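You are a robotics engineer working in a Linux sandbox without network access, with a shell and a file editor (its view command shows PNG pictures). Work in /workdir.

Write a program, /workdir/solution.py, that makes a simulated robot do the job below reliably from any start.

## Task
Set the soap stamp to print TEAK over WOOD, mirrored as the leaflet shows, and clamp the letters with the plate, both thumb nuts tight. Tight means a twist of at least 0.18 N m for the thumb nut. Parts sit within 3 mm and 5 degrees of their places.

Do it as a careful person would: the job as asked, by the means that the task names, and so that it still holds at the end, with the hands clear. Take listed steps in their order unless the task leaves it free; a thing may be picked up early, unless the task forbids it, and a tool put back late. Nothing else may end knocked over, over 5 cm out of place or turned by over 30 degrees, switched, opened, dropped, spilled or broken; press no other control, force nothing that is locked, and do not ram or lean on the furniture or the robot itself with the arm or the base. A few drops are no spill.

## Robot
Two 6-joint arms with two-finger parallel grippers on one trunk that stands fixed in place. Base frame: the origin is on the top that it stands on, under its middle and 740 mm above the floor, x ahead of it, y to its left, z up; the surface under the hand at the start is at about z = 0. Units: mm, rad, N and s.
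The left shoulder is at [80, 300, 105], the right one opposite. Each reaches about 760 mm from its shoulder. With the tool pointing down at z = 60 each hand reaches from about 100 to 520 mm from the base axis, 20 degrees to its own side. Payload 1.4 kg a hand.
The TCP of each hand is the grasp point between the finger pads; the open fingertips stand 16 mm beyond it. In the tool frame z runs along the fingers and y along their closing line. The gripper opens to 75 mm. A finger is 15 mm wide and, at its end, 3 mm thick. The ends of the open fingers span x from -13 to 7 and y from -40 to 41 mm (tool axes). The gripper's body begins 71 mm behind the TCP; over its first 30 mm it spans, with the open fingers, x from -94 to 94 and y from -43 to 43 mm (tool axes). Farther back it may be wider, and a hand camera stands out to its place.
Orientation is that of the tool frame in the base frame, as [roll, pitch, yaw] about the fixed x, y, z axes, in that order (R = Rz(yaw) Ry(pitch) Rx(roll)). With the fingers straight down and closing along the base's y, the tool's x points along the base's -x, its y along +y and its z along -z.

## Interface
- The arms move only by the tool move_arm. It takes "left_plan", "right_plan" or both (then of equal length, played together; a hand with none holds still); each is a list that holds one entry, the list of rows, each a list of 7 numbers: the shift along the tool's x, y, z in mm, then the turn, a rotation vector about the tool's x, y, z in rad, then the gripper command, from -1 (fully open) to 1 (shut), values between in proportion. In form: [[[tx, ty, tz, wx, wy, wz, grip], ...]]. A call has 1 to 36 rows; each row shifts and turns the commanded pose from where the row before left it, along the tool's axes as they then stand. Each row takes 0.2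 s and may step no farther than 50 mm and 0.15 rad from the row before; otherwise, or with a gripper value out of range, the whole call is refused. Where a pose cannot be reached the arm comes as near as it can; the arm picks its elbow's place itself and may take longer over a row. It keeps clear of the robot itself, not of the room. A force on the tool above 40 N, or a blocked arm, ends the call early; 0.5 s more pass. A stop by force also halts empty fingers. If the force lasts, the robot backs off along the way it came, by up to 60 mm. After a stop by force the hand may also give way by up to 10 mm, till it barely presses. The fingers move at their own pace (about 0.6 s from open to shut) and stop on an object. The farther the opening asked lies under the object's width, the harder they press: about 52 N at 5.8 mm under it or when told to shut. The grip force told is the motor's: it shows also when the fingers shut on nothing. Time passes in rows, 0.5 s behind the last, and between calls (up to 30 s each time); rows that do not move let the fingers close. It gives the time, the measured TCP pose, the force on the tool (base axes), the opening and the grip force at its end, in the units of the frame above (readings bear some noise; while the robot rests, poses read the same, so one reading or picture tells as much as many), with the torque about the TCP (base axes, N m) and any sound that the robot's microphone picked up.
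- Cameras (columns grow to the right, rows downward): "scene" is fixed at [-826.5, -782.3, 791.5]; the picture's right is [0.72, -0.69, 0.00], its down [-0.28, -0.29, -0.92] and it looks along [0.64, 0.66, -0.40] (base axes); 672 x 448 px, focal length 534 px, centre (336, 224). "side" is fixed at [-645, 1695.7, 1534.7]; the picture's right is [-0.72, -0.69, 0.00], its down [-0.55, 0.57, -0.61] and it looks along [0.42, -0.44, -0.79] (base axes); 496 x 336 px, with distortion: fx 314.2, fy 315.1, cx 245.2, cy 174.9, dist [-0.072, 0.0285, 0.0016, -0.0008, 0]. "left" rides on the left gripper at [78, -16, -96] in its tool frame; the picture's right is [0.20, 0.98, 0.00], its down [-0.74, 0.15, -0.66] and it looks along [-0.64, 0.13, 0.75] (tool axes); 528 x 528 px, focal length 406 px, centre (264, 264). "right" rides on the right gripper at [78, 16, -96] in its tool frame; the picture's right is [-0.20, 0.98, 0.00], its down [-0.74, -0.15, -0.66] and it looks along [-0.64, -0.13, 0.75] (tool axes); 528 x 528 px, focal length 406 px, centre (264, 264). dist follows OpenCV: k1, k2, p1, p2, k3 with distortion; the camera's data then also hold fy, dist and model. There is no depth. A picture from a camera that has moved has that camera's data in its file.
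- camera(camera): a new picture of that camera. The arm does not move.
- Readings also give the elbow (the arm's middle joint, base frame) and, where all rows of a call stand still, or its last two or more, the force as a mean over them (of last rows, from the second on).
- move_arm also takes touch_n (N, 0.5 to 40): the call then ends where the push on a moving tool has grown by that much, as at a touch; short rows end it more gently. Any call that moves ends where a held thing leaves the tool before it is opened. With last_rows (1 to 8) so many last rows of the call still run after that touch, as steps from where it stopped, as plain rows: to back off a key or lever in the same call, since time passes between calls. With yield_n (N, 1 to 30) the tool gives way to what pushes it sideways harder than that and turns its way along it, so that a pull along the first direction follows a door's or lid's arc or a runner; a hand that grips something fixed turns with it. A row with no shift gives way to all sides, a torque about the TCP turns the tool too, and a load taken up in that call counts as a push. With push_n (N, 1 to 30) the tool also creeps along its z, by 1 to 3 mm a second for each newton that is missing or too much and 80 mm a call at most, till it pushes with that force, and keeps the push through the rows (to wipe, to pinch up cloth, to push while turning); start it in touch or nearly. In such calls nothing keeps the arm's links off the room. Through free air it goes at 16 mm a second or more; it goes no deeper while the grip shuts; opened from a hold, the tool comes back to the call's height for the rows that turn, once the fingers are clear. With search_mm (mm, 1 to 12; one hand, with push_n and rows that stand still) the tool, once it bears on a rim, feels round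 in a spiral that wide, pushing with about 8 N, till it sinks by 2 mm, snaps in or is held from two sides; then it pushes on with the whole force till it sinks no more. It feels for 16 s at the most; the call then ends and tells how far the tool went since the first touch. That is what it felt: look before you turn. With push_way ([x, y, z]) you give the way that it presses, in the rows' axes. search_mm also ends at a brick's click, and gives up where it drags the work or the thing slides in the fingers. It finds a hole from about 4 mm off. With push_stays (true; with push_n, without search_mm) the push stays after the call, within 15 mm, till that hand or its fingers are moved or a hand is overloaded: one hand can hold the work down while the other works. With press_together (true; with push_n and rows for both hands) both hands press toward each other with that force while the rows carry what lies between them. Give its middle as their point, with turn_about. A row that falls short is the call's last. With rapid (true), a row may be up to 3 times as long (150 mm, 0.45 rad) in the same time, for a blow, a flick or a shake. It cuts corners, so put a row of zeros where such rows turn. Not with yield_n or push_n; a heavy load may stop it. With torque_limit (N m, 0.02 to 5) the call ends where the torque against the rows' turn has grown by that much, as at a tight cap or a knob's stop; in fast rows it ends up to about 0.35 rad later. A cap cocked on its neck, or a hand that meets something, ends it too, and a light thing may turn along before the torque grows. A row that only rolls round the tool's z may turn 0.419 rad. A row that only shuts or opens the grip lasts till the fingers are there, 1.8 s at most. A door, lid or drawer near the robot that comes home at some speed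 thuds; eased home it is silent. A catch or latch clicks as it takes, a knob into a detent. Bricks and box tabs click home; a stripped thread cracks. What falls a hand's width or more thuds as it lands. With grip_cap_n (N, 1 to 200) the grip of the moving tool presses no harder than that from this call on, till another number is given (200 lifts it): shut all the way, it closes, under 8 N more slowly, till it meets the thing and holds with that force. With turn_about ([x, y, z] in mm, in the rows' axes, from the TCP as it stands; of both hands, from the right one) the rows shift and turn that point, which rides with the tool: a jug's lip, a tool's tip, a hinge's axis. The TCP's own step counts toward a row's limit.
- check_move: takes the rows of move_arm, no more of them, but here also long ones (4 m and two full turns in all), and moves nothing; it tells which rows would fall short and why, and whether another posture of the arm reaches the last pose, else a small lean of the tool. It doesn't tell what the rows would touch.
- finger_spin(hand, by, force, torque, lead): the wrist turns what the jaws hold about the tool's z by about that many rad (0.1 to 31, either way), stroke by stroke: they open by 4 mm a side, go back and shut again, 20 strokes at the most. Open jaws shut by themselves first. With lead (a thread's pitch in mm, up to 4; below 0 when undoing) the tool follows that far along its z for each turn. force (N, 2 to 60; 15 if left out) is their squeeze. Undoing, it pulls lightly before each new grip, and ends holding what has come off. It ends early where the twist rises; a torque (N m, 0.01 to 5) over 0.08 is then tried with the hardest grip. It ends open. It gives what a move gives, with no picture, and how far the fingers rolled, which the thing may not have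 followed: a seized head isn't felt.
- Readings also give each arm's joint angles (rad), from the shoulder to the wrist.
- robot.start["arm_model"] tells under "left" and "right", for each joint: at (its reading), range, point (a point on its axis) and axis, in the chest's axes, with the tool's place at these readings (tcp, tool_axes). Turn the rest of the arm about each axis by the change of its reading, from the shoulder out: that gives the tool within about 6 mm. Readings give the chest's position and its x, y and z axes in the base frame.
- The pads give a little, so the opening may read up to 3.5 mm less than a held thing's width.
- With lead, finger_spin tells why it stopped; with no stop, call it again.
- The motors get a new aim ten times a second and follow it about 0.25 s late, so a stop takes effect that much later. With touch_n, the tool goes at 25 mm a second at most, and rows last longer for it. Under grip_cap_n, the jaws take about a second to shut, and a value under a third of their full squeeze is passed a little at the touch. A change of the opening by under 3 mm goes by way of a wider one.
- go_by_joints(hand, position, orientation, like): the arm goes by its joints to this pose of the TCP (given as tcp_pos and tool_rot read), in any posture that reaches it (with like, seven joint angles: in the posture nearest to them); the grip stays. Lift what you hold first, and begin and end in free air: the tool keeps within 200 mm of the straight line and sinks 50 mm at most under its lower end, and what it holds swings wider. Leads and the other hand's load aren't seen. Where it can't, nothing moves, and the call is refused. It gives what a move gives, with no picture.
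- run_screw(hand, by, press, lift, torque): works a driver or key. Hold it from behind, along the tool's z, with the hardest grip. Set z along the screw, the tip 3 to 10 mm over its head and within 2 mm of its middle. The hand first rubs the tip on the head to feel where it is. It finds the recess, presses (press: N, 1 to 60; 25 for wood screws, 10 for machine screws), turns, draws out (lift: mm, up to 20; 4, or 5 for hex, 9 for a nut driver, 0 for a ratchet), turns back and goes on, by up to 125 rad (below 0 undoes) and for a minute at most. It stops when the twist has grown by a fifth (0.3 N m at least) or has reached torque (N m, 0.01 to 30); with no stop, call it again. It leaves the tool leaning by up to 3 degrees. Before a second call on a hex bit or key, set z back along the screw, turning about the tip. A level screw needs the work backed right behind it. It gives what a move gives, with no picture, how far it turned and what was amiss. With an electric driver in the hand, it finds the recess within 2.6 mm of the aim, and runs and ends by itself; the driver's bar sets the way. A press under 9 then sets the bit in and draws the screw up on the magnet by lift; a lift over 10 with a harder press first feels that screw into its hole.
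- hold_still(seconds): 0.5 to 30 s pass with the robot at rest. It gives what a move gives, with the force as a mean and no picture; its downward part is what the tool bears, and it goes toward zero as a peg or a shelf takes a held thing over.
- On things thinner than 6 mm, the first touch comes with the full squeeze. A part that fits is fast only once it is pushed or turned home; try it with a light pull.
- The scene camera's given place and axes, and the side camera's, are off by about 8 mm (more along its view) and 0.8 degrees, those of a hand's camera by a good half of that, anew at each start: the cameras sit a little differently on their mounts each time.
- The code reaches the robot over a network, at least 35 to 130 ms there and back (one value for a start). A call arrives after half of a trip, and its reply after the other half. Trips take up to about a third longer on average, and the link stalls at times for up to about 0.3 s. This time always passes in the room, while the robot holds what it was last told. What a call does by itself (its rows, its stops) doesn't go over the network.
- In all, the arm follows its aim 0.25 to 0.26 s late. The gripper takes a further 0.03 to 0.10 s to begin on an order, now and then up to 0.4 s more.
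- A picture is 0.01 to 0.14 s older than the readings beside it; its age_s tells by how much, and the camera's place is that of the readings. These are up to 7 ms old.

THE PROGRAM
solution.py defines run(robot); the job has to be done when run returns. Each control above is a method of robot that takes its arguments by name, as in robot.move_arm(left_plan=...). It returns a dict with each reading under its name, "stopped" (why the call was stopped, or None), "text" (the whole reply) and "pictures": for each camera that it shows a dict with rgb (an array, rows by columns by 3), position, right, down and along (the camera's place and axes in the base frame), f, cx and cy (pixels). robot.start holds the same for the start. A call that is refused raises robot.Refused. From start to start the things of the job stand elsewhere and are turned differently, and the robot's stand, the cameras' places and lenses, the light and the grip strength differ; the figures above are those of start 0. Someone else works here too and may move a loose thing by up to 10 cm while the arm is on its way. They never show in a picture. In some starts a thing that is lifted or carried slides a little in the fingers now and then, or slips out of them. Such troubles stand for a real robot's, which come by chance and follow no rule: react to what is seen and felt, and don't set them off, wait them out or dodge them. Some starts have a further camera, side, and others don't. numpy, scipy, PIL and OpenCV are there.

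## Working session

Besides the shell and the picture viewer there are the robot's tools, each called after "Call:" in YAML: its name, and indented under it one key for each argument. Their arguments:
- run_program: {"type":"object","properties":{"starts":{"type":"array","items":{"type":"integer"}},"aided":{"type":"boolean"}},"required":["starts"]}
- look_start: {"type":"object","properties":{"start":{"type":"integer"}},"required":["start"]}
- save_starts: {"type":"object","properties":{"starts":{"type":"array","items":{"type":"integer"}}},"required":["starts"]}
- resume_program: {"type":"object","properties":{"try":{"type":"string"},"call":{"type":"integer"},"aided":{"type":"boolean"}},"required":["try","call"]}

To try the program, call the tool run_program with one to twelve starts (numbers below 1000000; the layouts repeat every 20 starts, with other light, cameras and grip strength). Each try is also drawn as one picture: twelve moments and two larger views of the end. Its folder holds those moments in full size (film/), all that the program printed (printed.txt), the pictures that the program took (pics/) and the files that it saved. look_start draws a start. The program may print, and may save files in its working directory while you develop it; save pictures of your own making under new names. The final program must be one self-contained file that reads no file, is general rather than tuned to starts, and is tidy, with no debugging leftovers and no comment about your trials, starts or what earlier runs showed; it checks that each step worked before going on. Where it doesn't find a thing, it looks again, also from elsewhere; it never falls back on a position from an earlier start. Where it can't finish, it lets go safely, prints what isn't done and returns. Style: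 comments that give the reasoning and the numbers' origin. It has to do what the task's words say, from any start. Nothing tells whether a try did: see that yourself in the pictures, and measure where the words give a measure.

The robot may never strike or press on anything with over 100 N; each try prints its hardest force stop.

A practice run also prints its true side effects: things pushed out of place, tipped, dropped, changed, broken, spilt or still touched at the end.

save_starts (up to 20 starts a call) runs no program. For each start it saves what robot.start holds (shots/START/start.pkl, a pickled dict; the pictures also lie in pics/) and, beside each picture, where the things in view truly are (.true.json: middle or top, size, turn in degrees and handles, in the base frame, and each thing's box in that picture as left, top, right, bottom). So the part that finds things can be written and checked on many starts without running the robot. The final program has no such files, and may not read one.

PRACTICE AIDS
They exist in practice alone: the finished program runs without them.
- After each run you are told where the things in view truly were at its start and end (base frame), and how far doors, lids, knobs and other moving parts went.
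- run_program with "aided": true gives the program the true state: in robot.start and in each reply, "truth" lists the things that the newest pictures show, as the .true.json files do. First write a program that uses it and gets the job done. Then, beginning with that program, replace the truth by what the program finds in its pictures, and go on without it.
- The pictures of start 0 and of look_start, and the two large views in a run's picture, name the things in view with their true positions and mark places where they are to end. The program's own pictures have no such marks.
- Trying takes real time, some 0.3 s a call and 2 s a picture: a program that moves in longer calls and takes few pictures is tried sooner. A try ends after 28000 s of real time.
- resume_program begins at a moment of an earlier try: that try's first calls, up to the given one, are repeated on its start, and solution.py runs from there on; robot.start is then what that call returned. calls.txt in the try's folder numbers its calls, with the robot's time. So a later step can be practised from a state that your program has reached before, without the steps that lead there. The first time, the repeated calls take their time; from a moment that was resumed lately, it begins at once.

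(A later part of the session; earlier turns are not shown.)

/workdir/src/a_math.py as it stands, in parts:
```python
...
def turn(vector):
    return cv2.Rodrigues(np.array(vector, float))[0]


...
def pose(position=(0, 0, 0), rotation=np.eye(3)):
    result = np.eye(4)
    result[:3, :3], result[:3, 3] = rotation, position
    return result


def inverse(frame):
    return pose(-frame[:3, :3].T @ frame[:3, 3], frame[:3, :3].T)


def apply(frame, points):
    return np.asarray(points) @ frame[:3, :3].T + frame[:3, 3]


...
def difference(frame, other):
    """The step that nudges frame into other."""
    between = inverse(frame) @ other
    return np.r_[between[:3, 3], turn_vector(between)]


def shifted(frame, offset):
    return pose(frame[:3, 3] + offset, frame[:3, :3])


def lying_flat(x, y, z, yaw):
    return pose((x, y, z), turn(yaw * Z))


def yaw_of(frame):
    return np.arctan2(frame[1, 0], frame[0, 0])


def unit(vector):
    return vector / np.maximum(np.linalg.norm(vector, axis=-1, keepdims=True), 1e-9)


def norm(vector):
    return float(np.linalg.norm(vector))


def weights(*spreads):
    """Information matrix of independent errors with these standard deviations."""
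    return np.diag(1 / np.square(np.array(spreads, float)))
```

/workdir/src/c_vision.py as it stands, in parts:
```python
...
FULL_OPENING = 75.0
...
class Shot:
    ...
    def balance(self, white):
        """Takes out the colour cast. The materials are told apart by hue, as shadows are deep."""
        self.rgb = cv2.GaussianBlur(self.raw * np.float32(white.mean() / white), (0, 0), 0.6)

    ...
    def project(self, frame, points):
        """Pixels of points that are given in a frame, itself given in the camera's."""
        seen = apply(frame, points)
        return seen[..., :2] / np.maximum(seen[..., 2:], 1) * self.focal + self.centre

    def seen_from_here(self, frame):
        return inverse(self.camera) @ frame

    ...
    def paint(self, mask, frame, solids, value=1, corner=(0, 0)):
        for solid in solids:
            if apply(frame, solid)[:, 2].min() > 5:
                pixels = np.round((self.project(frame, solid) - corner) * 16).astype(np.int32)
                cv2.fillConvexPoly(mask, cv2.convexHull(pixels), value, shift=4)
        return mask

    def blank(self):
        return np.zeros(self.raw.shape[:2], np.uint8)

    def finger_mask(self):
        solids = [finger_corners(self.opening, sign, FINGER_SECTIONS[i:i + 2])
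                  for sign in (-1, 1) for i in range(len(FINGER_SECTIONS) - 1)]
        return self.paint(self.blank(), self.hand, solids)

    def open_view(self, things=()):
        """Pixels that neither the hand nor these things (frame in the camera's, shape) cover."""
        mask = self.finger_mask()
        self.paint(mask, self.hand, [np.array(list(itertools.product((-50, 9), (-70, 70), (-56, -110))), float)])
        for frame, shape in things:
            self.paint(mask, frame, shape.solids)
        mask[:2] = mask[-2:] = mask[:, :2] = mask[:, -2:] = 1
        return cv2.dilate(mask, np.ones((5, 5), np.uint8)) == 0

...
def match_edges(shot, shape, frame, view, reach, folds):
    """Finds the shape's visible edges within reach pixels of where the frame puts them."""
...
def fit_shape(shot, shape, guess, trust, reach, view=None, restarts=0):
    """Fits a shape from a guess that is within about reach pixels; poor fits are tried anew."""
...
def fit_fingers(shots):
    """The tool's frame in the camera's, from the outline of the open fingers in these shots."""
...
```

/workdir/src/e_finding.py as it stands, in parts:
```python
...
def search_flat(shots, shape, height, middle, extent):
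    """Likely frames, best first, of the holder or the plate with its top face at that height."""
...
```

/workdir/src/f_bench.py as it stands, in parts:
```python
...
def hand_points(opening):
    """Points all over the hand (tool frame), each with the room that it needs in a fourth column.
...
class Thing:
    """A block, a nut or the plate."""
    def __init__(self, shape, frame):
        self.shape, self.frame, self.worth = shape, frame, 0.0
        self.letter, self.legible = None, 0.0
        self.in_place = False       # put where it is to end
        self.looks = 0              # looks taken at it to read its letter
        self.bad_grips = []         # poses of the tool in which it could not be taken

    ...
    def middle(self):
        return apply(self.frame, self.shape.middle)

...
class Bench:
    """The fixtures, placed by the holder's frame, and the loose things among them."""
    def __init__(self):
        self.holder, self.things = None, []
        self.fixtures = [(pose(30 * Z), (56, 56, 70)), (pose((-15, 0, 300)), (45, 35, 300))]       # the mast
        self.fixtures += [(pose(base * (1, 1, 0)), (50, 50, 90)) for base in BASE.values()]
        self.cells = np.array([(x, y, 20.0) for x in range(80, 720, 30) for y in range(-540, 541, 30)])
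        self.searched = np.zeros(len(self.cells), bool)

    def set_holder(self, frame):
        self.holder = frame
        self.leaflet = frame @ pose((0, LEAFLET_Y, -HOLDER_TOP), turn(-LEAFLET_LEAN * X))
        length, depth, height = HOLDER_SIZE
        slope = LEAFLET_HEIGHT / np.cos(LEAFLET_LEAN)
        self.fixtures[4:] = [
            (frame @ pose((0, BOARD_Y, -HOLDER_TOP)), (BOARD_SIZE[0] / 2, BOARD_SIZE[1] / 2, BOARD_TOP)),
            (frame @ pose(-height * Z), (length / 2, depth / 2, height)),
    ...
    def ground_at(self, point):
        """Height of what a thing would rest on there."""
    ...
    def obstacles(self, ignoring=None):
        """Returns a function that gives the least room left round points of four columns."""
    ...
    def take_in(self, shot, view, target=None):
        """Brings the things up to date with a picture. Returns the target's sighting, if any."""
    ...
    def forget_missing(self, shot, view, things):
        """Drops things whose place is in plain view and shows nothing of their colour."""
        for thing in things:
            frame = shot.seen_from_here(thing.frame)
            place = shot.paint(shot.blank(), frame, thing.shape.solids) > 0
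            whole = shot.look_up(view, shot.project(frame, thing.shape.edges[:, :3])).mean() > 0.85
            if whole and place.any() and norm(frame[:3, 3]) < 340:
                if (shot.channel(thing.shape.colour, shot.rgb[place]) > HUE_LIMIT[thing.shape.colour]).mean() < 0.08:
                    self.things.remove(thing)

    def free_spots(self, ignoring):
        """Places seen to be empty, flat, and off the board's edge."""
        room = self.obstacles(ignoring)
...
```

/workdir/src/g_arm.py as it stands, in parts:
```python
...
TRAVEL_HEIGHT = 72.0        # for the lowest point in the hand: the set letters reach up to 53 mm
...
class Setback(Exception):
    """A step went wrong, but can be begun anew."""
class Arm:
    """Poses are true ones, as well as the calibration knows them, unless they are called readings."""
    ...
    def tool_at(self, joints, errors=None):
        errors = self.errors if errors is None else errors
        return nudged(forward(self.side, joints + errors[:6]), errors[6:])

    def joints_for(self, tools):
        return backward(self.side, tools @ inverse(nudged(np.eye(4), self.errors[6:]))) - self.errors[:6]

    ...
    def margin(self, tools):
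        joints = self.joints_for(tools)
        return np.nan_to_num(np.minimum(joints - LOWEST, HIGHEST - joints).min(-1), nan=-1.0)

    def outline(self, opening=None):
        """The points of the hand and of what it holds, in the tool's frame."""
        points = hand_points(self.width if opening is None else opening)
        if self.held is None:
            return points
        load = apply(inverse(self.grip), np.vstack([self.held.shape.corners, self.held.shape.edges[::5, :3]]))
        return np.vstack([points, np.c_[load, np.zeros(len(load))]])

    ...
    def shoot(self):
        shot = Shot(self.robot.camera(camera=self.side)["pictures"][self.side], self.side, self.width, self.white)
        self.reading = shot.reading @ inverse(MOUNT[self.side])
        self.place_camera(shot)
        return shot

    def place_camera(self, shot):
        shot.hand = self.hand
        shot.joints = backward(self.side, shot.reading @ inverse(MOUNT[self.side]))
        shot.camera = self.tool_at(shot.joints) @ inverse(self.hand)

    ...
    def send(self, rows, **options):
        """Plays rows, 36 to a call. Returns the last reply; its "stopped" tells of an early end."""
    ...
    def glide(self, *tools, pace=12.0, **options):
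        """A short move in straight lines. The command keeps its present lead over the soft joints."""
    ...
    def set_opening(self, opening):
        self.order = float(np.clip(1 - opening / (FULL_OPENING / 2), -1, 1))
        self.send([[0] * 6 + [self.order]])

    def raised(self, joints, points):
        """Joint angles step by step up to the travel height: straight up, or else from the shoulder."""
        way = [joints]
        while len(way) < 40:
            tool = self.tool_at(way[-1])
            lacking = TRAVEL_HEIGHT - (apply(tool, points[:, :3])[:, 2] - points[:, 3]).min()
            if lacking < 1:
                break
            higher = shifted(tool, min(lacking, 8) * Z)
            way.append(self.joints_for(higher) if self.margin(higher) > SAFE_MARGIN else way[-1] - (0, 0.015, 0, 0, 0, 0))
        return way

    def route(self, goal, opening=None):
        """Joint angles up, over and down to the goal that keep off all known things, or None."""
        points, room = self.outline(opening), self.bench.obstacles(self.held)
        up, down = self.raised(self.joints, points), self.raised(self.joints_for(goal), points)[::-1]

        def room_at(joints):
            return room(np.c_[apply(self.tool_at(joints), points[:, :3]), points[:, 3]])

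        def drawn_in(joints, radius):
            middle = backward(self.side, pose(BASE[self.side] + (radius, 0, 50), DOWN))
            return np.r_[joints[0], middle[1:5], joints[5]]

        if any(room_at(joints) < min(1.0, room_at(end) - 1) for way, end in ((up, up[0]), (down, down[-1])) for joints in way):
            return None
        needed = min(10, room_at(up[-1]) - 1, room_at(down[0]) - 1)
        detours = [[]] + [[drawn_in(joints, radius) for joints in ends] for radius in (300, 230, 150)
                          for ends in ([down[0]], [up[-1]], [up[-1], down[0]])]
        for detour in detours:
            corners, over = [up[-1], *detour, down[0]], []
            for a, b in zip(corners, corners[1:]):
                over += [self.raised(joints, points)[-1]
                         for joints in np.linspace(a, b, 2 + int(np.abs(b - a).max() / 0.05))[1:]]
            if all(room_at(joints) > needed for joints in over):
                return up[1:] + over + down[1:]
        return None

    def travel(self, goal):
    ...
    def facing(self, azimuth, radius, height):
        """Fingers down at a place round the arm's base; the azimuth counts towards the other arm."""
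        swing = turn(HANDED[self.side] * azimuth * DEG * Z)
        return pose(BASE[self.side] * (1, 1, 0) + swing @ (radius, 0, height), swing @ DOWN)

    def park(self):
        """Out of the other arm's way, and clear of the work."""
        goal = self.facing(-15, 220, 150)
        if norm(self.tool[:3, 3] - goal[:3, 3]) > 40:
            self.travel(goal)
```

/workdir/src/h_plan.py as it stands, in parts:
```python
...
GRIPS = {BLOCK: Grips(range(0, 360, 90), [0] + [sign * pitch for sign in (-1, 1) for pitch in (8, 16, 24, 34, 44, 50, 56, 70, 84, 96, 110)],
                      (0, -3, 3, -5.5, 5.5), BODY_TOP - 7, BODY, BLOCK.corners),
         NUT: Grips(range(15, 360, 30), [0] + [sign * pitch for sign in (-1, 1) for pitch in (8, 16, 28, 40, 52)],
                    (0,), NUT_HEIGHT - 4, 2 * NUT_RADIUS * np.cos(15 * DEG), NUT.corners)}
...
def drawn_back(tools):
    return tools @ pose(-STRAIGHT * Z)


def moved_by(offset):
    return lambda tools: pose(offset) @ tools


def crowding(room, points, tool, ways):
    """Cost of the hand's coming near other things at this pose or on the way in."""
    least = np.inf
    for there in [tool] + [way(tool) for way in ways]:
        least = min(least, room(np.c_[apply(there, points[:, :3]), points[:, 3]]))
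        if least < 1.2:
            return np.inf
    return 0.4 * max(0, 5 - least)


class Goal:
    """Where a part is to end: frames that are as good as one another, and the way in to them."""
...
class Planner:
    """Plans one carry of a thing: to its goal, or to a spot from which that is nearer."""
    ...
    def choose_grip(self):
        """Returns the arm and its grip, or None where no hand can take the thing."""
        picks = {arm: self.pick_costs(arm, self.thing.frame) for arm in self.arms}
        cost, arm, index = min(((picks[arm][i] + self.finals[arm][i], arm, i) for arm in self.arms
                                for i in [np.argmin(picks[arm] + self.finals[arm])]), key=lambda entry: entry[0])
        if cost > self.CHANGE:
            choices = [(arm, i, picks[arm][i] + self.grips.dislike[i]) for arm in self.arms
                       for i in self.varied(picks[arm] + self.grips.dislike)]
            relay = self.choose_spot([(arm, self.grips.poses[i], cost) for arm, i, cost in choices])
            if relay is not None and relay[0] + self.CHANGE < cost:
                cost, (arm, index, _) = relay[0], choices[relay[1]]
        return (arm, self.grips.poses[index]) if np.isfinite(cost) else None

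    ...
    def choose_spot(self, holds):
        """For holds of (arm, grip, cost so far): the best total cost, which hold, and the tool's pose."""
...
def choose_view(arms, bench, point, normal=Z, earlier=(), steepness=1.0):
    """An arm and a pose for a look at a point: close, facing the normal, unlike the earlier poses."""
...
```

```bash
cd /workdir; cat > src/i_job.py <<'E'
# ----------------------------------------------------------------------------------------------
# Getting to know the bench, and taking and carrying things
# ----------------------------------------------------------------------------------------------

class Failure(Exception):
    """The job can't be finished."""


class Worker:
    """Both arms with their cameras: what every step of the job has in common."""

    def __init__(self, robot):
        self.robot, self.bench = robot, Bench()
        self.arms = [Arm(robot, side, self.bench) for side in ("right", "left")]
        self.holder_views = []      # arm, joint readings and fit of each calibration picture

    def go(self, arm, tool):
        for other in self.arms:
            if other is not arm:
                other.park()
        arm.travel(tool)

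    # Calibration

    def survey(self):
        """Looks round from near the arms' bases, as the tall leaflet may stand anywhere farther out."""
        shots = []
        for arm in self.arms:
            own = [arm.shoot()]
            for place in ((25, 240, 160), (50, 240, 160), (75, 240, 160), (65, 120, 140), (15, 120, 140),
                          (-25, 240, 160), (-5, 240, 160)):
                arm.travel(arm.facing(*place))
                own.append(arm.shoot())
            arm.hand = fit_fingers(own).frame
            for shot in own:
                arm.place_camera(shot)
            # The fingers are of a neutral dark grey.
            fingers = cv2.erode(own[0].finger_mask(), np.ones((9, 9), np.uint8)) > 0
            arm.white = np.median([shot.raw[fingers].mean(0) for shot in own], axis=0)
            for shot in own:
                shot.balance(arm.white)
            shots += [(arm, shot) for shot in own]
        score, holder = search_flat([shot for _, shot in shots], HOLDER, HOLDER_TOP, (350, 0), 350)[0]
        if score < 0.4:
            raise Failure("the holder is not to be seen")
        # The stamp faces the one who sets it.
        self.bench.set_holder(holder if holder[:2, 1] @ holder[:2, 3] > 0 else holder @ pose(rotation=turn(np.pi * Z)))
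        for arm in self.arms[::-1]:
            shots += [(arm, shot) for shot in self.view_holder(arm)]
        plate = Thing(PLATE, self.bench.holder @ pose((0, RESTS_Y, RESTS_TOP - HOLDER_TOP)))
        self.bench.things.append(plate)
        for arm, shot in shots:
            arm.place_camera(shot)
            self.bench.take_in(shot, shot.open_view())
        dbg("survey", self)  #DBG

    def view_holder(self, arm):
        """Calibrates an arm on pictures of the holder from five unlike poses."""
        shots, poses, good = [], [], 0
        while good < 5 and len(poses) < 9:
            _, tool = choose_view([arm], self.bench, self.bench.holder[:3, 3], earlier=poses, steepness=0.3)
            if tool is None:
                break
            poses.append(tool)
            self.go(arm, tool)
            shot = arm.shoot()
            shots.append(shot)
            guess = self.bench.holder
            if good < 2:
                guess = search_flat([shot], HOLDER, HOLDER_TOP, guess[:2, 3], 60)[0][1]
                guess = guess @ pose(rotation=turn(np.pi * Z * (guess[:3, 1] @ self.bench.holder[:3, 1] < 0)))
            fit = fit_shape(shot, HOLDER, shot.seen_from_here(guess), weights(10, 10, 15, 0.06, 0.06, 0.07), 25, restarts=12)
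            dbg("fit", "calib", shot, HOLDER, fit)  #DBG
            if fit.share > 0.75 and fit.matched > 80:
                good += 1
                self.holder_views.append((arm, shot.joints, fit))
                self.calibrate()
        if good < 2:
            raise Failure(f"the {arm.side} hand's camera does not make out the holder")
        return shots

    def calibrate(self):
        """Finds the joints' offsets and the holder's place that agree best with all its pictures."""
        spreads = np.tile(np.r_[[0.04] * 6, [1.5] * 3, [0.005] * 3], 2)
        # Beside the fit's own error there is the play of the joints: 0.5 mm and 0.003 rad.
        play = np.diag(np.square([0.5] * 3 + [0.003] * 3))
        roots = [np.linalg.cholesky(np.linalg.inv(np.linalg.inv(fit.information + 1e-6 * np.eye(6)) + play)).T
                 for _, _, fit in self.holder_views]

        def misses(values):
            holder = lying_flat(*values[24:26], HOLDER_TOP, values[26])
            errors = dict(zip(self.arms, values[:24].reshape(2, 12)))
            return np.concatenate([values[:24] / spreads] + [
                root @ difference(fit.frame, arm.hand @ inverse(arm.tool_at(joints, errors[arm])) @ holder)
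                for root, (arm, joints, fit) in zip(roots, self.holder_views)])

        start = np.r_[self.arms[0].errors, self.arms[1].errors, self.bench.holder[:2, 3], yaw_of(self.bench.holder)]
        values = least_squares(misses, start, loss="soft_l1", f_scale=2, x_scale=np.r_[spreads, 10, 10, 0.04], max_nfev=25).x
        for arm, errors in zip(self.arms, values[:24].reshape(2, 12)):
            arm.errors = errors
        self.bench.set_holder(lying_flat(*values[24:26], HOLDER_TOP, values[26]))
        dbg("calib", self, misses(values))  #DBG

    # Looking

    def look(self, arm, target=None):
        """Takes a picture and brings the bench up to date. Returns the target's sighting, if any."""
        shot = arm.shoot()
        return self.bench.take_in(shot, self.view_past_load(arm, shot), target)

    @staticmethod
    def view_past_load(arm, shot):
        if arm.held is None:
            return shot.open_view()
        return shot.open_view([(shot.hand @ inverse(arm.grip), arm.held.shape)], 13)

    def look_at(self, point, target=None, normal=Z, earlier=None):
        """Looks at a point with an empty hand, from elsewhere than the earlier poses, which it adds to."""
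        earlier = [] if earlier is None else earlier
        arm, tool = choose_view(self.arms, self.bench, point, normal, earlier)
        if arm is None:
            return None
        earlier.append(tool)
        self.go(arm, tool)
        if arm.width < FULL_OPENING - 5:
            arm.set_opening(FULL_OPENING)
        return self.look(arm, target)

    def seek(self, shape, letter=None):
        """A loose thing of that shape and letter. Reads doubtful letters, then searches the bench."""
        bench, poses = self.bench, []
        for _ in range(3):
            while True:
                things = bench.loose(shape)
                fitting = [t for t in things if shape is not BLOCK or t.letter == letter and t.legible > SURE]
                if fitting:
                    return max(fitting, key=lambda thing: (thing.upright, thing.worth))
                doubtful = [thing for thing in things if thing.legible <= SURE and len(thing.looks) < 3]
                if doubtful:
                    thing = max(doubtful, key=lambda t: (t.letter == letter, -len(t.looks), t.worth))
                    count = len(thing.looks)
                    self.look_at(thing.middle, thing, unit(thing.frame[:3, 2] + 0.3 * Z), thing.looks)
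                    thing.looks += [np.eye(4)] * (len(thing.looks) == count)
                    continue
                # A block that lies with its letter turned away is stood up to be read.
                lying = [thing for thing in things if thing.legible <= SURE and not thing.upright and thing.worth > 0.002]
                if lying:
                    return lying[0]
                cells = np.flatnonzero(~bench.searched)
                if not len(cells):
                    break
                cell = cells[np.linalg.norm(bench.cells[cells] - bench.last_loss, axis=1).argmin()]
                bench.searched[cell] = True
                self.look_at(bench.cells[cell], earlier=poses[-3:])
            bench.search_anew()
        raise Failure(f"no {letter or 'thumb nut'} is to be found")

    # Taking and setting down

    def take(self, thing, arm, grip):
        """Closes in on a thing, looking anew at each stage since it may be moved meanwhile, and lifts it."""
        opening = GRIPS[thing.shape].opening
        expected = thing.frame
        above = arm.tool_at(arm.raised(arm.joints_for(drawn_back(expected @ grip)), hand_points(opening), 85)[-1])
        self.go(arm, above)
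        arm.set_opening(50)
        for stage in range(5):
            sighting = self.look(arm, thing)
            if sighting is None:
                thing.worth = 0.0
                if thing in self.bench.things:
                    thing.bad_grips.append((arm.side, expected @ grip))
                    self.look_at(thing.middle, thing, earlier=thing.looks)
                raise Setback("it is not where it was")
            thing.frame = nearest_twin(thing, expected)
            change = difference(expected, thing.frame)
            dbg("take", thing, sighting, change)  #DBG
            if norm(change[:3]) > 20 or norm(change[3:]) > 0.3 or thing.letter != self.wanted(thing):
                raise Setback("it lies otherwise than it seemed to")
            expected = thing.frame
            ready = drawn_back(expected @ grip)
            if stage and norm(difference(arm.tool, ready)[:3]) < 3:
                break
            if stage:
                arm.glide(ready)
            else:
                arm.set_opening(opening)
                arm.travel(ready)
        goal = expected @ grip
        if not np.isfinite(crowding(self.bench.obstacles(thing), hand_points(opening), goal, [], 0)):
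            raise Setback("there is no room for the fingers")
        arm.glide(goal @ pose(-12 * Z), goal, pace=8)
        miss = difference(arm.tool, goal)
        if norm(miss[:3]) > 1.0:
            arm.glide(goal)
        arm.set_opening(0)
        dbg("grip", arm, miss)  #DBG
        # The pads give: the opening may read up to 3.5 mm less than the width.
        if not -4.5 < arm.width - GRIPS[thing.shape].width < 2:
            thing.bad_grips.append((arm.side, goal))
            self.let_go(arm, opening + 8)
            raise Setback("the fingers did not close on it")
        arm.held, arm.grip = thing, inverse(expected) @ arm.tool
        self.bench.things.remove(thing)
        lifted = shifted(arm.tool, 12 * Z)
        arm.glide(lifted if arm.margin(lifted) > 0.01 else drawn_back(arm.tool))
        self.check_hold(arm, arm.shoot())

    def check_hold(self, arm, shot):
        """Measures how the thing lies in the fingers, since it may slide there or slip out."""
        shape = arm.held.shape
        guess = shot.hand @ inverse(arm.grip)
        # The pads fix it along their closing line and against turning about any other line.
        to_tool = np.kron(np.eye(2), arm.grip[:3, :3].T)
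        everywhere = shot.blank() == 0
        for loose, reach in ((1, 8), (5, 35)):
            trust = to_tool.T @ weights(1.5 * loose, 1.0, 1.0 * loose, 0.02, 0.03 * loose, 0.02) @ to_tool
            fit = fit_shape(shot, shape, guess, trust, reach, everywhere, restarts=3 * loose)
            dbg("fit", "hold", shot, shape, fit, guess)  #DBG
            if fit.share > 0.4 and arm.width > 5:
                arm.grip = inverse(fit.frame) @ shot.hand
                return
        raise Setback("the thing is not seen in the fingers")

    def let_go(self, arm, opening):
        """Opens the fingers where they are and draws them back."""
        if arm.held is not None:
            arm.held.frame, arm.held.worth = arm.tool @ inverse(arm.grip), 0.002
            self.bench.things.append(arm.held)
            arm.held = None
        arm.set_opening(opening)
        arm.glide(drawn_back(arm.tool))

    def set_down(self, arm, goal):
        """Sets what the hand holds on a free spot, chosen with the next grip in mind."""
        thing = arm.held
        for _ in range(4):
            planner = Planner(self.arms, self.bench, thing, goal)
            choice = planner.choose_spot([(arm, arm.grip, 0.0)])
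            if choice is None:
                break
            tool = choice[2]
            self.go(arm, shifted(tool, 15 * Z))
            shot = arm.shoot()
            grip = arm.grip
            self.check_hold(arm, shot)
            self.bench.take_in(shot, self.view_past_load(arm, shot))
            if (norm(difference(grip, arm.grip)[3:]) < 0.1
                    and np.isfinite(crowding(self.bench.obstacles(), arm.outline(planner.grips.opening), shifted(tool, 8 * Z), [], 0))):
                arm.glide(shifted(tool, 6 * Z))
                reply = arm.glide(shifted(tool, -10 * Z), pace=1.5, touch_n=4)
                dbg("down", arm, tool, reply)  #DBG
                self.let_go(arm, planner.grips.opening + 4)
                if thing.frame[2, 2] > 0.9:     # from an edge of its sole it drops upright
                    thing.frame = lying_flat(*thing.frame[:2, 3], self.bench.ground_at(thing.middle), yaw_of(thing.frame))
                thing.looks, thing.bad_grips = [], []
                return
        raise Failure("there is no free spot to set a part down")

    def fetch(self, shape, goal, letter=None):
        """Returns an arm that holds such a thing in a grip that can bring it to the goal."""
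        self.wanted = lambda thing: letter if thing.legible > SURE else thing.letter
        for _ in range(5):
            thing = self.seek(shape, letter)
            plan = Planner(self.arms, self.bench, thing, goal).choose_grip()
            dbg("plan", thing, plan)  #DBG
            if plan is None:
                self.look_at(thing.middle, thing, earlier=thing.looks)
                raise Setback("no hand can take it")
            arm, grip, direct = plan
            self.take(thing, arm, grip)
            if direct and (shape is not BLOCK or thing.legible > SURE):
                return arm
            self.set_down(arm, goal)
        raise Setback("it does not come to lie well in the hand")


def nearest_twin(thing, frame):
    """Of the frames in which the thing looks the same, the one nearest to this frame."""
    count = {NUT: 12, PLATE: 2}.get(thing.shape, 2 if thing.letter == "O" or thing.legible <= SURE else 1)
    twins = [thing.frame @ pose(rotation=turn(2 * np.pi * i / count * Z)) for i in range(count)]
    return min(twins, key=lambda twin: norm(difference(frame, twin)[3:]))
E
python3 - <<'E'
p='/workdir/src/c_vision.py';s=open(p).read()
s=s.replace('''    def open_view(self, things=()):''','''    def open_view(self, things=(), border=5):''')
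s=s.replace('''        for frame, shape in things:
            self.paint(mask, frame, shape.solids)
''','''        for frame, shape in things:
            mask |= cv2.dilate(self.paint(self.blank(), frame, shape.solids), np.ones((border, border), np.uint8))
''').replace("things=(), border=5","things=(), border=3")
open(p,'w').write(s)
p='/workdir/src/g_arm.py';s=open(p).read()
s=s.replace("def raised(self, joints, points):","def raised(self, joints, points, height=TRAVEL_HEIGHT):").replace("lacking = TRAVEL_HEIGHT -","lacking = height -").replace("step by step up to the travel height","step by step up to that height")
s=s.replace('''        up, down = self.raised(self.joints, points), self.raised(self.joints_for(goal), points)[::-1]
''','''        # Within a few millimetres sideways there is no need to go up first.
        height = TRAVEL_HEIGHT if norm((goal - self.tool)[:2, 3]) > 45 or norm(difference(self.tool, goal)[3:]) > 0.3 else 0
        up, down = self.raised(self.joints, points, height), self.raised(self.joints_for(goal), points, height)[::-1]
''')
open(p,'w').write(s)
p='/workdir/src/h_plan.py';s=open(p).read()
s=s.replace("def crowding(room, points, tool, ways):","def crowding(room, points, tool, ways, needed=1.2):").replace("if least < 1.2:","if least < needed:")
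s=s.replace('''        if cost > self.CHANGE:
''','''        direct = True
        if cost > self.CHANGE:
''').replace("cost, (arm, index, _) = relay[0], choices[relay[1]]","cost, (arm, index, _), direct = relay[0], choices[relay[1]], False").replace("return (arm, self.grips.poses[index]) if","return (arm, self.grips.poses[index], direct) if").replace("Returns the arm and its grip, or None","Returns the arm, its grip and whether that reaches the goal; None")
open(p,'w').write(s)
p='/workdir/src/f_bench.py';s=open(p).read()
s=s.replace("self.looks = 0              # looks taken at it to read its letter","self.looks = []             # poses of the tool from which it was looked at closely")
s=s.replace('''        self.searched = np.zeros(len(self.cells), bool)
''','''        self.searched = np.zeros(len(self.cells), bool)
        self.last_loss = np.array([350.0, 0, 0])        # a search spreads from here

    def search_anew(self, around=None):
        self.searched[:] = False
        self.last_loss = self.last_loss if around is None else around
        for thing in self.things:
            thing.looks = thing.looks[-1:]
''')
s=s.replace('''                    self.things.remove(thing)
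''','''                    self.things.remove(thing)
                    if thing.legible > SURE or thing.shape is NUT:
                        self.search_anew(thing.middle)
''')
open(p,'w').write(s)
E
```

```text
(no output)
```

```bash
cd /workdir; python3 - <<'E'
p='/workdir/src/i_job.py';s=open(p).read()
s=s.replace("def take(self, thing, arm, grip):","def take(self, thing, arm, grip, letter=None):")
s=s.replace("or thing.letter != self.wanted(thing):","or thing.legible > SURE and thing.letter != letter:")
s=s.replace("        self.wanted = lambda thing: letter if thing.legible > SURE else thing.letter\n","")
s=s.replace("self.take(thing, arm, grip)","self.take(thing, arm, grip, letter)")
open(p,'w').write(s)
E
cat > src/j_steps.py <<'E'
# ----------------------------------------------------------------------------------------------
# The steps of the leaflet
# ----------------------------------------------------------------------------------------------

class Job(Worker):

    def see_holder(self, arm, shot, guess=None):
        """The holder's frame as this picture has it, with the arm's present error in it."""
        covering = [(shot.seen_from_here(thing.frame), thing.shape) for thing in self.bench.things]
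        covering += [(shot.hand @ inverse(arm.grip), arm.held.shape)] if arm.held else []
        guess = shot.seen_from_here(self.bench.holder if guess is None else guess)
        fit = fit_shape(shot, HOLDER, guess, weights(2, 2, 2, 0.012, 0.012, 0.012), 14, shot.open_view(covering), restarts=6)
        dbg("fit", "holder", shot, HOLDER, fit, guess)  #DBG
        if fit.share < 0.6 or fit.matched < 30:
            raise Setback("the holder is not made out")
        return shot.camera @ fit.frame

    def set_letter(self, letter, x, y):
        bench = self.bench
        pockets = [pose((x, y, -POCKET_DEPTH), turn(np.pi * half * Z)) for half in range(1 + (letter == "O"))]
        # The block comes down beside its pocket, on the side where no letter stands yet.
        beside = moved_by(18 * Z - 7 * bench.holder[:3, 0])
        goal = Goal([bench.holder @ pocket for pocket in pockets], [moved_by(10 * Z), beside], BODY + 7, 26 * DEG)
        arm = self.fetch(BLOCK, goal, letter)
        tools = np.array(goal.frames) @ arm.grip
        pocket = pockets[arm.margin(tools).argmax()]
        self.go(arm, beside(bench.holder @ pocket @ arm.grip))
        holder = None
        for stage in range(5):
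            shot = arm.shoot()
            self.check_hold(arm, shot)
            holder = self.see_holder(arm, shot, holder)
            over = holder @ pose((POCKET_DEPTH + 2.5) * Z) @ pocket
            miss = difference(over, arm.tool @ inverse(arm.grip))
            dbg("note", "over", miss[:3], miss[3:] / DEG)  #DBG
            if norm(miss[:2]) < 0.45 and norm(miss[3:]) < 1.2 * DEG:
                break
            arm.glide(over @ arm.grip, pace=6)

        def depth():
            return -apply(inverse(holder), (arm.tool @ inverse(arm.grip))[:3, 3])[2]

        reply = arm.glide(holder @ pose(-2.5 * Z) @ pocket @ arm.grip, pace=2, touch_n=6)
        dbg("note", "down", depth(), arm.force, reply["stopped"], reply["text"][:200])  #DBG
        if depth() < POCKET_DEPTH - 2:
            way = arm.aim[:3, :3].T @ -Z
            reply = arm.send([[0] * 6 + [arm.order]] * 5, push_n=10, search_mm=3, push_way=[float(v) for v in arm.tool[:3, :3].T @ -Z])
            dbg("note", "search", depth(), arm.force, reply["stopped"], reply["text"][:300])  #DBG
        shot = arm.shoot()
        self.check_hold(arm, shot)
        holder = self.see_holder(arm, shot, holder)
        miss = difference(holder @ pocket, arm.tool @ inverse(arm.grip))
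        dbg("note", "in", miss[:3], miss[3:] / DEG, arm.force)  #DBG
        thing = arm.held
        self.let_go(arm, goal.opening)
        thing.frame, thing.in_place = bench.holder @ pocket, True


def run(robot):
    job = Job(robot)
    job.survey()
    for slot in SLOTS:
        for _ in range(3):
            try:
                job.set_letter(*slot)
                break
            except Setback as setback:
                dbg("note", "SETBACK", setback)  #DBG
                if any(arm.held for arm in job.arms):
                    raise
    for arm in job.arms:
        arm.park()
E
cat > dev/hook.py <<'E'
# ---- development hook (never in the final program) ----
import pickle,time,sys,traceback,os
np.set_printoptions(precision=2,suppress=True,linewidth=200)
_L=dict(calls=0,pics=0,t=0,truth={},n=0,t0=time.time());_out=None
def P(*a):
    print('[c%d p%d t%.0f]'%(_L['calls'],_L['pics'],_L['t']),*[round(x,2) if isinstance(x,float) else x for x in a],file=_out,flush=True)
class Spy:
    def __init__(s,r): s.r=r;s.start=r.start;s.Refused=r.Refused;s.see(r.start)
    def see(s,o):
        _L['t']=o.get('time',_L['t'])
        if o.get('truth'):
            names={t['name'] for t in o['truth']}
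            for t in o['truth']:
                k=[k for k,v in _L['truth'].items() if v['name']==t['name'] and (t['name'] not in('thumb nut','letter o block') or norm(np.subtract(v['centre'],t['centre']))<20)]
                _L['truth'][k[0] if k else len(_L['truth'])]=t
    def __getattr__(s,n):
        def f(**k):
            o=getattr(s.r,n)(**k);_L['calls']+=1;_L['pics']+=len(o.get('pictures') or {});s.see(o)
            extra=[l for l in o['text'].split('\n') if not l.startswith(('time:','left_','right_','chest')) and l.strip()]
            if n!='camera' and (o.get('stopped') or extra): P(n,'stop:',o.get('stopped'),'|',' / '.join(extra)[:420])
            return o
        return f
def _near(thing):
    key='block' if thing.shape is BLOCK else 'nut' if thing.shape is NUT else 'plate'
    c=[t for t in _L['truth'].values() if key in t['name']]
    if not c: return ''
    t=min(c,key=lambda t:norm(thing.middle-t['centre']));return f"| true {t['name'][6:9]} d={np.round(thing.middle-t['centre'],1)} yaw {t['yaw']} tilt {t['tilt']}"
def _th(t): return f"{t.shape.colour} {t.letter} {t.legible:.2f} w{t.worth*1e3:.1f} {t.middle.round()} yaw {yaw_of(t.frame)/DEG:.0f} tilt {np.arccos(np.clip(t.frame[2,2],-1,1))/DEG:.0f} {_near(t)}"
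def _draw(tag,shot,shape,frame,text):
    k=2;im=cv2.resize(np.clip(shot.rgb[:,:,::-1],0,255).astype('u1'),None,fx=k,fy=k,interpolation=cv2.INTER_CUBIC)
    m=match_edges(shot,shape,frame,shot.blank()==0,2,True)
    if m is not None:
        u=shot.project(frame,m[0]);res=((m[1]-u)*m[2]).sum(1)
        for p,e in zip(u,res): cv2.circle(im,tuple(np.round(((p+.5)*k-.5)*16).astype(int)),18,(0,255,0) if abs(e)<.9 else (0,0,255),-1,cv2.LINE_AA,4)
    im=im[::-1,::-1].copy();cv2.putText(im,f"p{_L['pics']} {tag} {text}",(4,30),0,1,(0,255,255),2)
    _L['n']+=1;cv2.imwrite(f"o{_L['pics']:03d}_{tag}.jpg",im,[cv2.IMWRITE_JPEG_QUALITY,80])
def dbg(what,*a):
    if what=='note': P(*a)
    elif what=='fit':
        tag,shot,shape,fit=a[:4];d=difference(a[4],fit.frame) if len(a)>4 else np.zeros(6)
        P('  fit',tag,'%.2f'%fit.share,fit.matched,d[:3],d[3:]/DEG);_draw(tag,shot,shape,fit.frame,'%.2f'%fit.share)
    elif what=='calib':
        j,m=a
        if len(j.holder_views)%5==0: P('calib rms %.2f'%np.sqrt((m**2).mean()),j.bench.holder[:2,3],yaw_of(j.bench.holder)/DEG,*[np.r_[x.errors[:6]/DEG,x.errors[6:9]].round(1) for x in j.arms])
    elif what=='survey':
        for t in a[0].bench.things: P(' ',_th(t))
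    elif what=='plan':
        t,p=a;P('PLAN',_th(t))
        if p: T=t.frame@p[1];P('    ',p[0].side,'direct' if p[2] else 'relay','grip',p[1][:3,3].round(1),'z',p[1][:3,2].round(2),'joints',(p[0].joints_for(T)/DEG).round(),'cpu %.0f'%time.process_time())
    elif what=='take': P('  take',a[0].letter,'%.2f s%.2f d%.0f'%(a[1].legible,a[1].share,a[1].distance),a[2][:3],a[2][3:]/DEG,_near(a[0]))
    elif what=='grip': P('  grip w',a[0].width,'miss',a[1][:3],a[1][3:]/DEG,'f',a[0].force)
    elif what=='down': P('  down at',a[1][:3,3].round(),'dz',a[0].tool[2,3]-a[1][2,3],'f',a[0].force)
_run=run
def run(robot):
    global _out
    _out=open('log.txt','w')
    try: _run(Spy(robot))
    except BaseException: P(traceback.format_exc());print(traceback.format_exc()[-300:])
    P('END real %.0f cpu %.0f'%(time.time()-_L['t0'],time.process_time()))
E
cat > build.sh <<'E'
#!/bin/bash
# ./build.sh dev|final
cd /workdir
if [ "$1" = final ]; then cat src/[a-z]_*.py | grep -v '#DBG' > solution.py; else cat src/[a-z]_*.py dev/hook.py $2 > solution.py; fi
python3 -c "
import time;t=time.time()
import solution;print('built',round(time.time()-t,1),'s')"
E
chmod +x build.sh; ./build.sh dev
```

```text
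built 0.5 s
```

Call:
run_program:
  starts: [1,4]
  aided: true

```text
start 1: the program ran to its end; ended at 3720 s after 1456 calls; force stops 0; side effects: none; picture: runs/007_start1/film.png
truly, at the start (base frame, mm): letter t block middle [356.0, -193.0, 26.0], turned 103.0 degrees; letter e block middle [295.0, 322.0, 26.0], turned -4.0 degrees; letter a block middle [263.0, -164.0, 26.0], turned -3.0 degrees; letter k block middle [465.0, 237.0, 26.0], turned 164.0 degrees; letter w block middle [258.0, 265.0, 26.0], turned -19.0 degrees; letter o block middle [611.0, -193.0, 17.0], turned 101.0 degrees; letter o block middle [247.0, 190.0, 26.0], turned -82.0 degrees; letter d block middle [511.0, -143.0, 26.0], turned 102.0 degrees; keeper plate middle [282.0, 70.0, 22.0], turned -90.0 degrees; thumb nut middle [344.0, 302.0, 17.0], turned -29.0 degrees; thumb nut middle [426.0, -294.0, 17.0], turned 138.0 degrees; letter i block middle [387.0, 345.0, 26.0], turned 90.0 degrees; letter l block middle [452.0, 290.0, 26.0], turned -90.0 degrees; letter n block middle [452.0, -205.0, 26.0], turned -90.0 degrees; type holder middle [397.0, 70.0, 24.0], turned -90.0 degrees; stamp board middle [367.0, 70.0, 10.0], turned -90.0 degrees
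truly, at the end (base frame, mm): letter t block middle [415.0, 43.0, 34.0], turned -90.0 degrees; letter e block middle [414.0, 61.0, 34.0], turned -90.0 degrees; letter a block middle [415.0, 79.0, 34.0], turned -90.0 degrees; letter k block middle [414.0, 97.0, 34.0], turned -89.0 degrees; letter w block middle [349.0, 43.0, 25.0], turned -90.0 degrees; letter o block middle [611.0, -193.0, 17.0], turned 101.0 degrees; letter o block middle [247.0, 191.0, 26.0], turned -81.0 degrees; letter d block middle [291.0, -32.0, 26.0], turned -178.0 degrees; keeper plate middle [282.0, 70.0, 22.0], turned -90.0 degrees; thumb nut middle [344.0, 302.0, 17.0], turned -29.0 degrees; thumb nut middle [426.0, -294.0, 17.0], turned 138.0 degrees; letter i block middle [387.0, 345.0, 26.0], turned 90.0 degrees; letter l block middle [452.0, 290.0, 26.0], turned -90.0 degrees; letter n block middle [452.0, -205.0, 26.0], turned -90.0 degrees; stamp board middle [367.0, 70.0, 10.0], turned -90.0 degrees; type holder middle [397.0, 70.0, 24.0], turned -90.0 degrees

start 4: the program ran to its end; ended at 1361 s after 632 calls; force stops 0; side effects: none; picture: runs/007_start4/film.png
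truly, at the start (base frame, mm): letter t block middle [289.0, -167.0, 26.0], turned 76.0 degrees; letter e block middle [225.0, 29.0, 26.0], turned -62.0 degrees; letter a block middle [363.0, -283.0, 26.0], turned -49.0 degrees; letter k block middle [347.0, 290.0, 26.0], turned -56.0 degrees; letter w block middle [477.0, 425.0, 26.0], turned -52.0 degrees; letter o block middle [459.0, 29.0, 26.0], turned -93.0 degrees; letter o block middle [493.0, -13.0, 26.0], turned 37.0 degrees; letter d block middle [413.0, -227.0, 26.0], turned -170.0 degrees; keeper plate middle [282.0, 70.0, 22.0], turned -90.0 degrees; thumb nut middle [294.0, 287.0, 17.0], turned 36.0 degrees; thumb nut middle [470.0, 162.0, 17.0], turned -9.0 degrees; letter i block middle [387.0, 345.0, 26.0], turned 90.0 degrees; letter l block middle [452.0, 290.0, 26.0], turned -90.0 degrees; letter n block middle [452.0, -205.0, 26.0], turned -90.0 degrees; type holder middle [397.0, 70.0, 24.0], turned -90.0 degrees; stamp board middle [367.0, 70.0, 10.0], turned -90.0 degrees
truly, at the end (base frame, mm): letter t block middle [415.0, 42.0, 34.0], turned -91.0 degrees; letter e block middle [414.0, 60.0, 34.0], turned -90.0 degrees; letter a block middle [408.0, 76.0, 33.0], turned -90.0 degrees; letter k block middle [414.0, 93.0, 38.0], turned -90.0 degrees; letter w block middle [381.0, 35.0, 33.0], turned -90.0 degrees; letter o block middle [381.0, 61.0, 34.0], turned -90.0 degrees; letter o block middle [381.0, 106.0, 33.0], turned 16.0 degrees; letter d block middle [413.0, -227.0, 26.0], turned -170.0 degrees; keeper plate middle [282.0, 70.0, 22.0], turned -90.0 degrees; thumb nut middle [294.0, 287.0, 17.0], turned 36.0 degrees; thumb nut middle [470.0, 162.0, 17.0], turned -9.0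 degrees; letter i block middle [387.0, 345.0, 26.0], turned 90.0 degrees; letter l block middle [452.0, 290.0, 26.0], turned -90.0 degrees; letter n block middle [452.0, -205.0, 26.0], turned -90.0 degrees; stamp board middle [367.0, 70.0, 10.0], turned -90.0 degrees; type holder middle [397.0, 69.0, 24.0], turned -90.0 degrees
```

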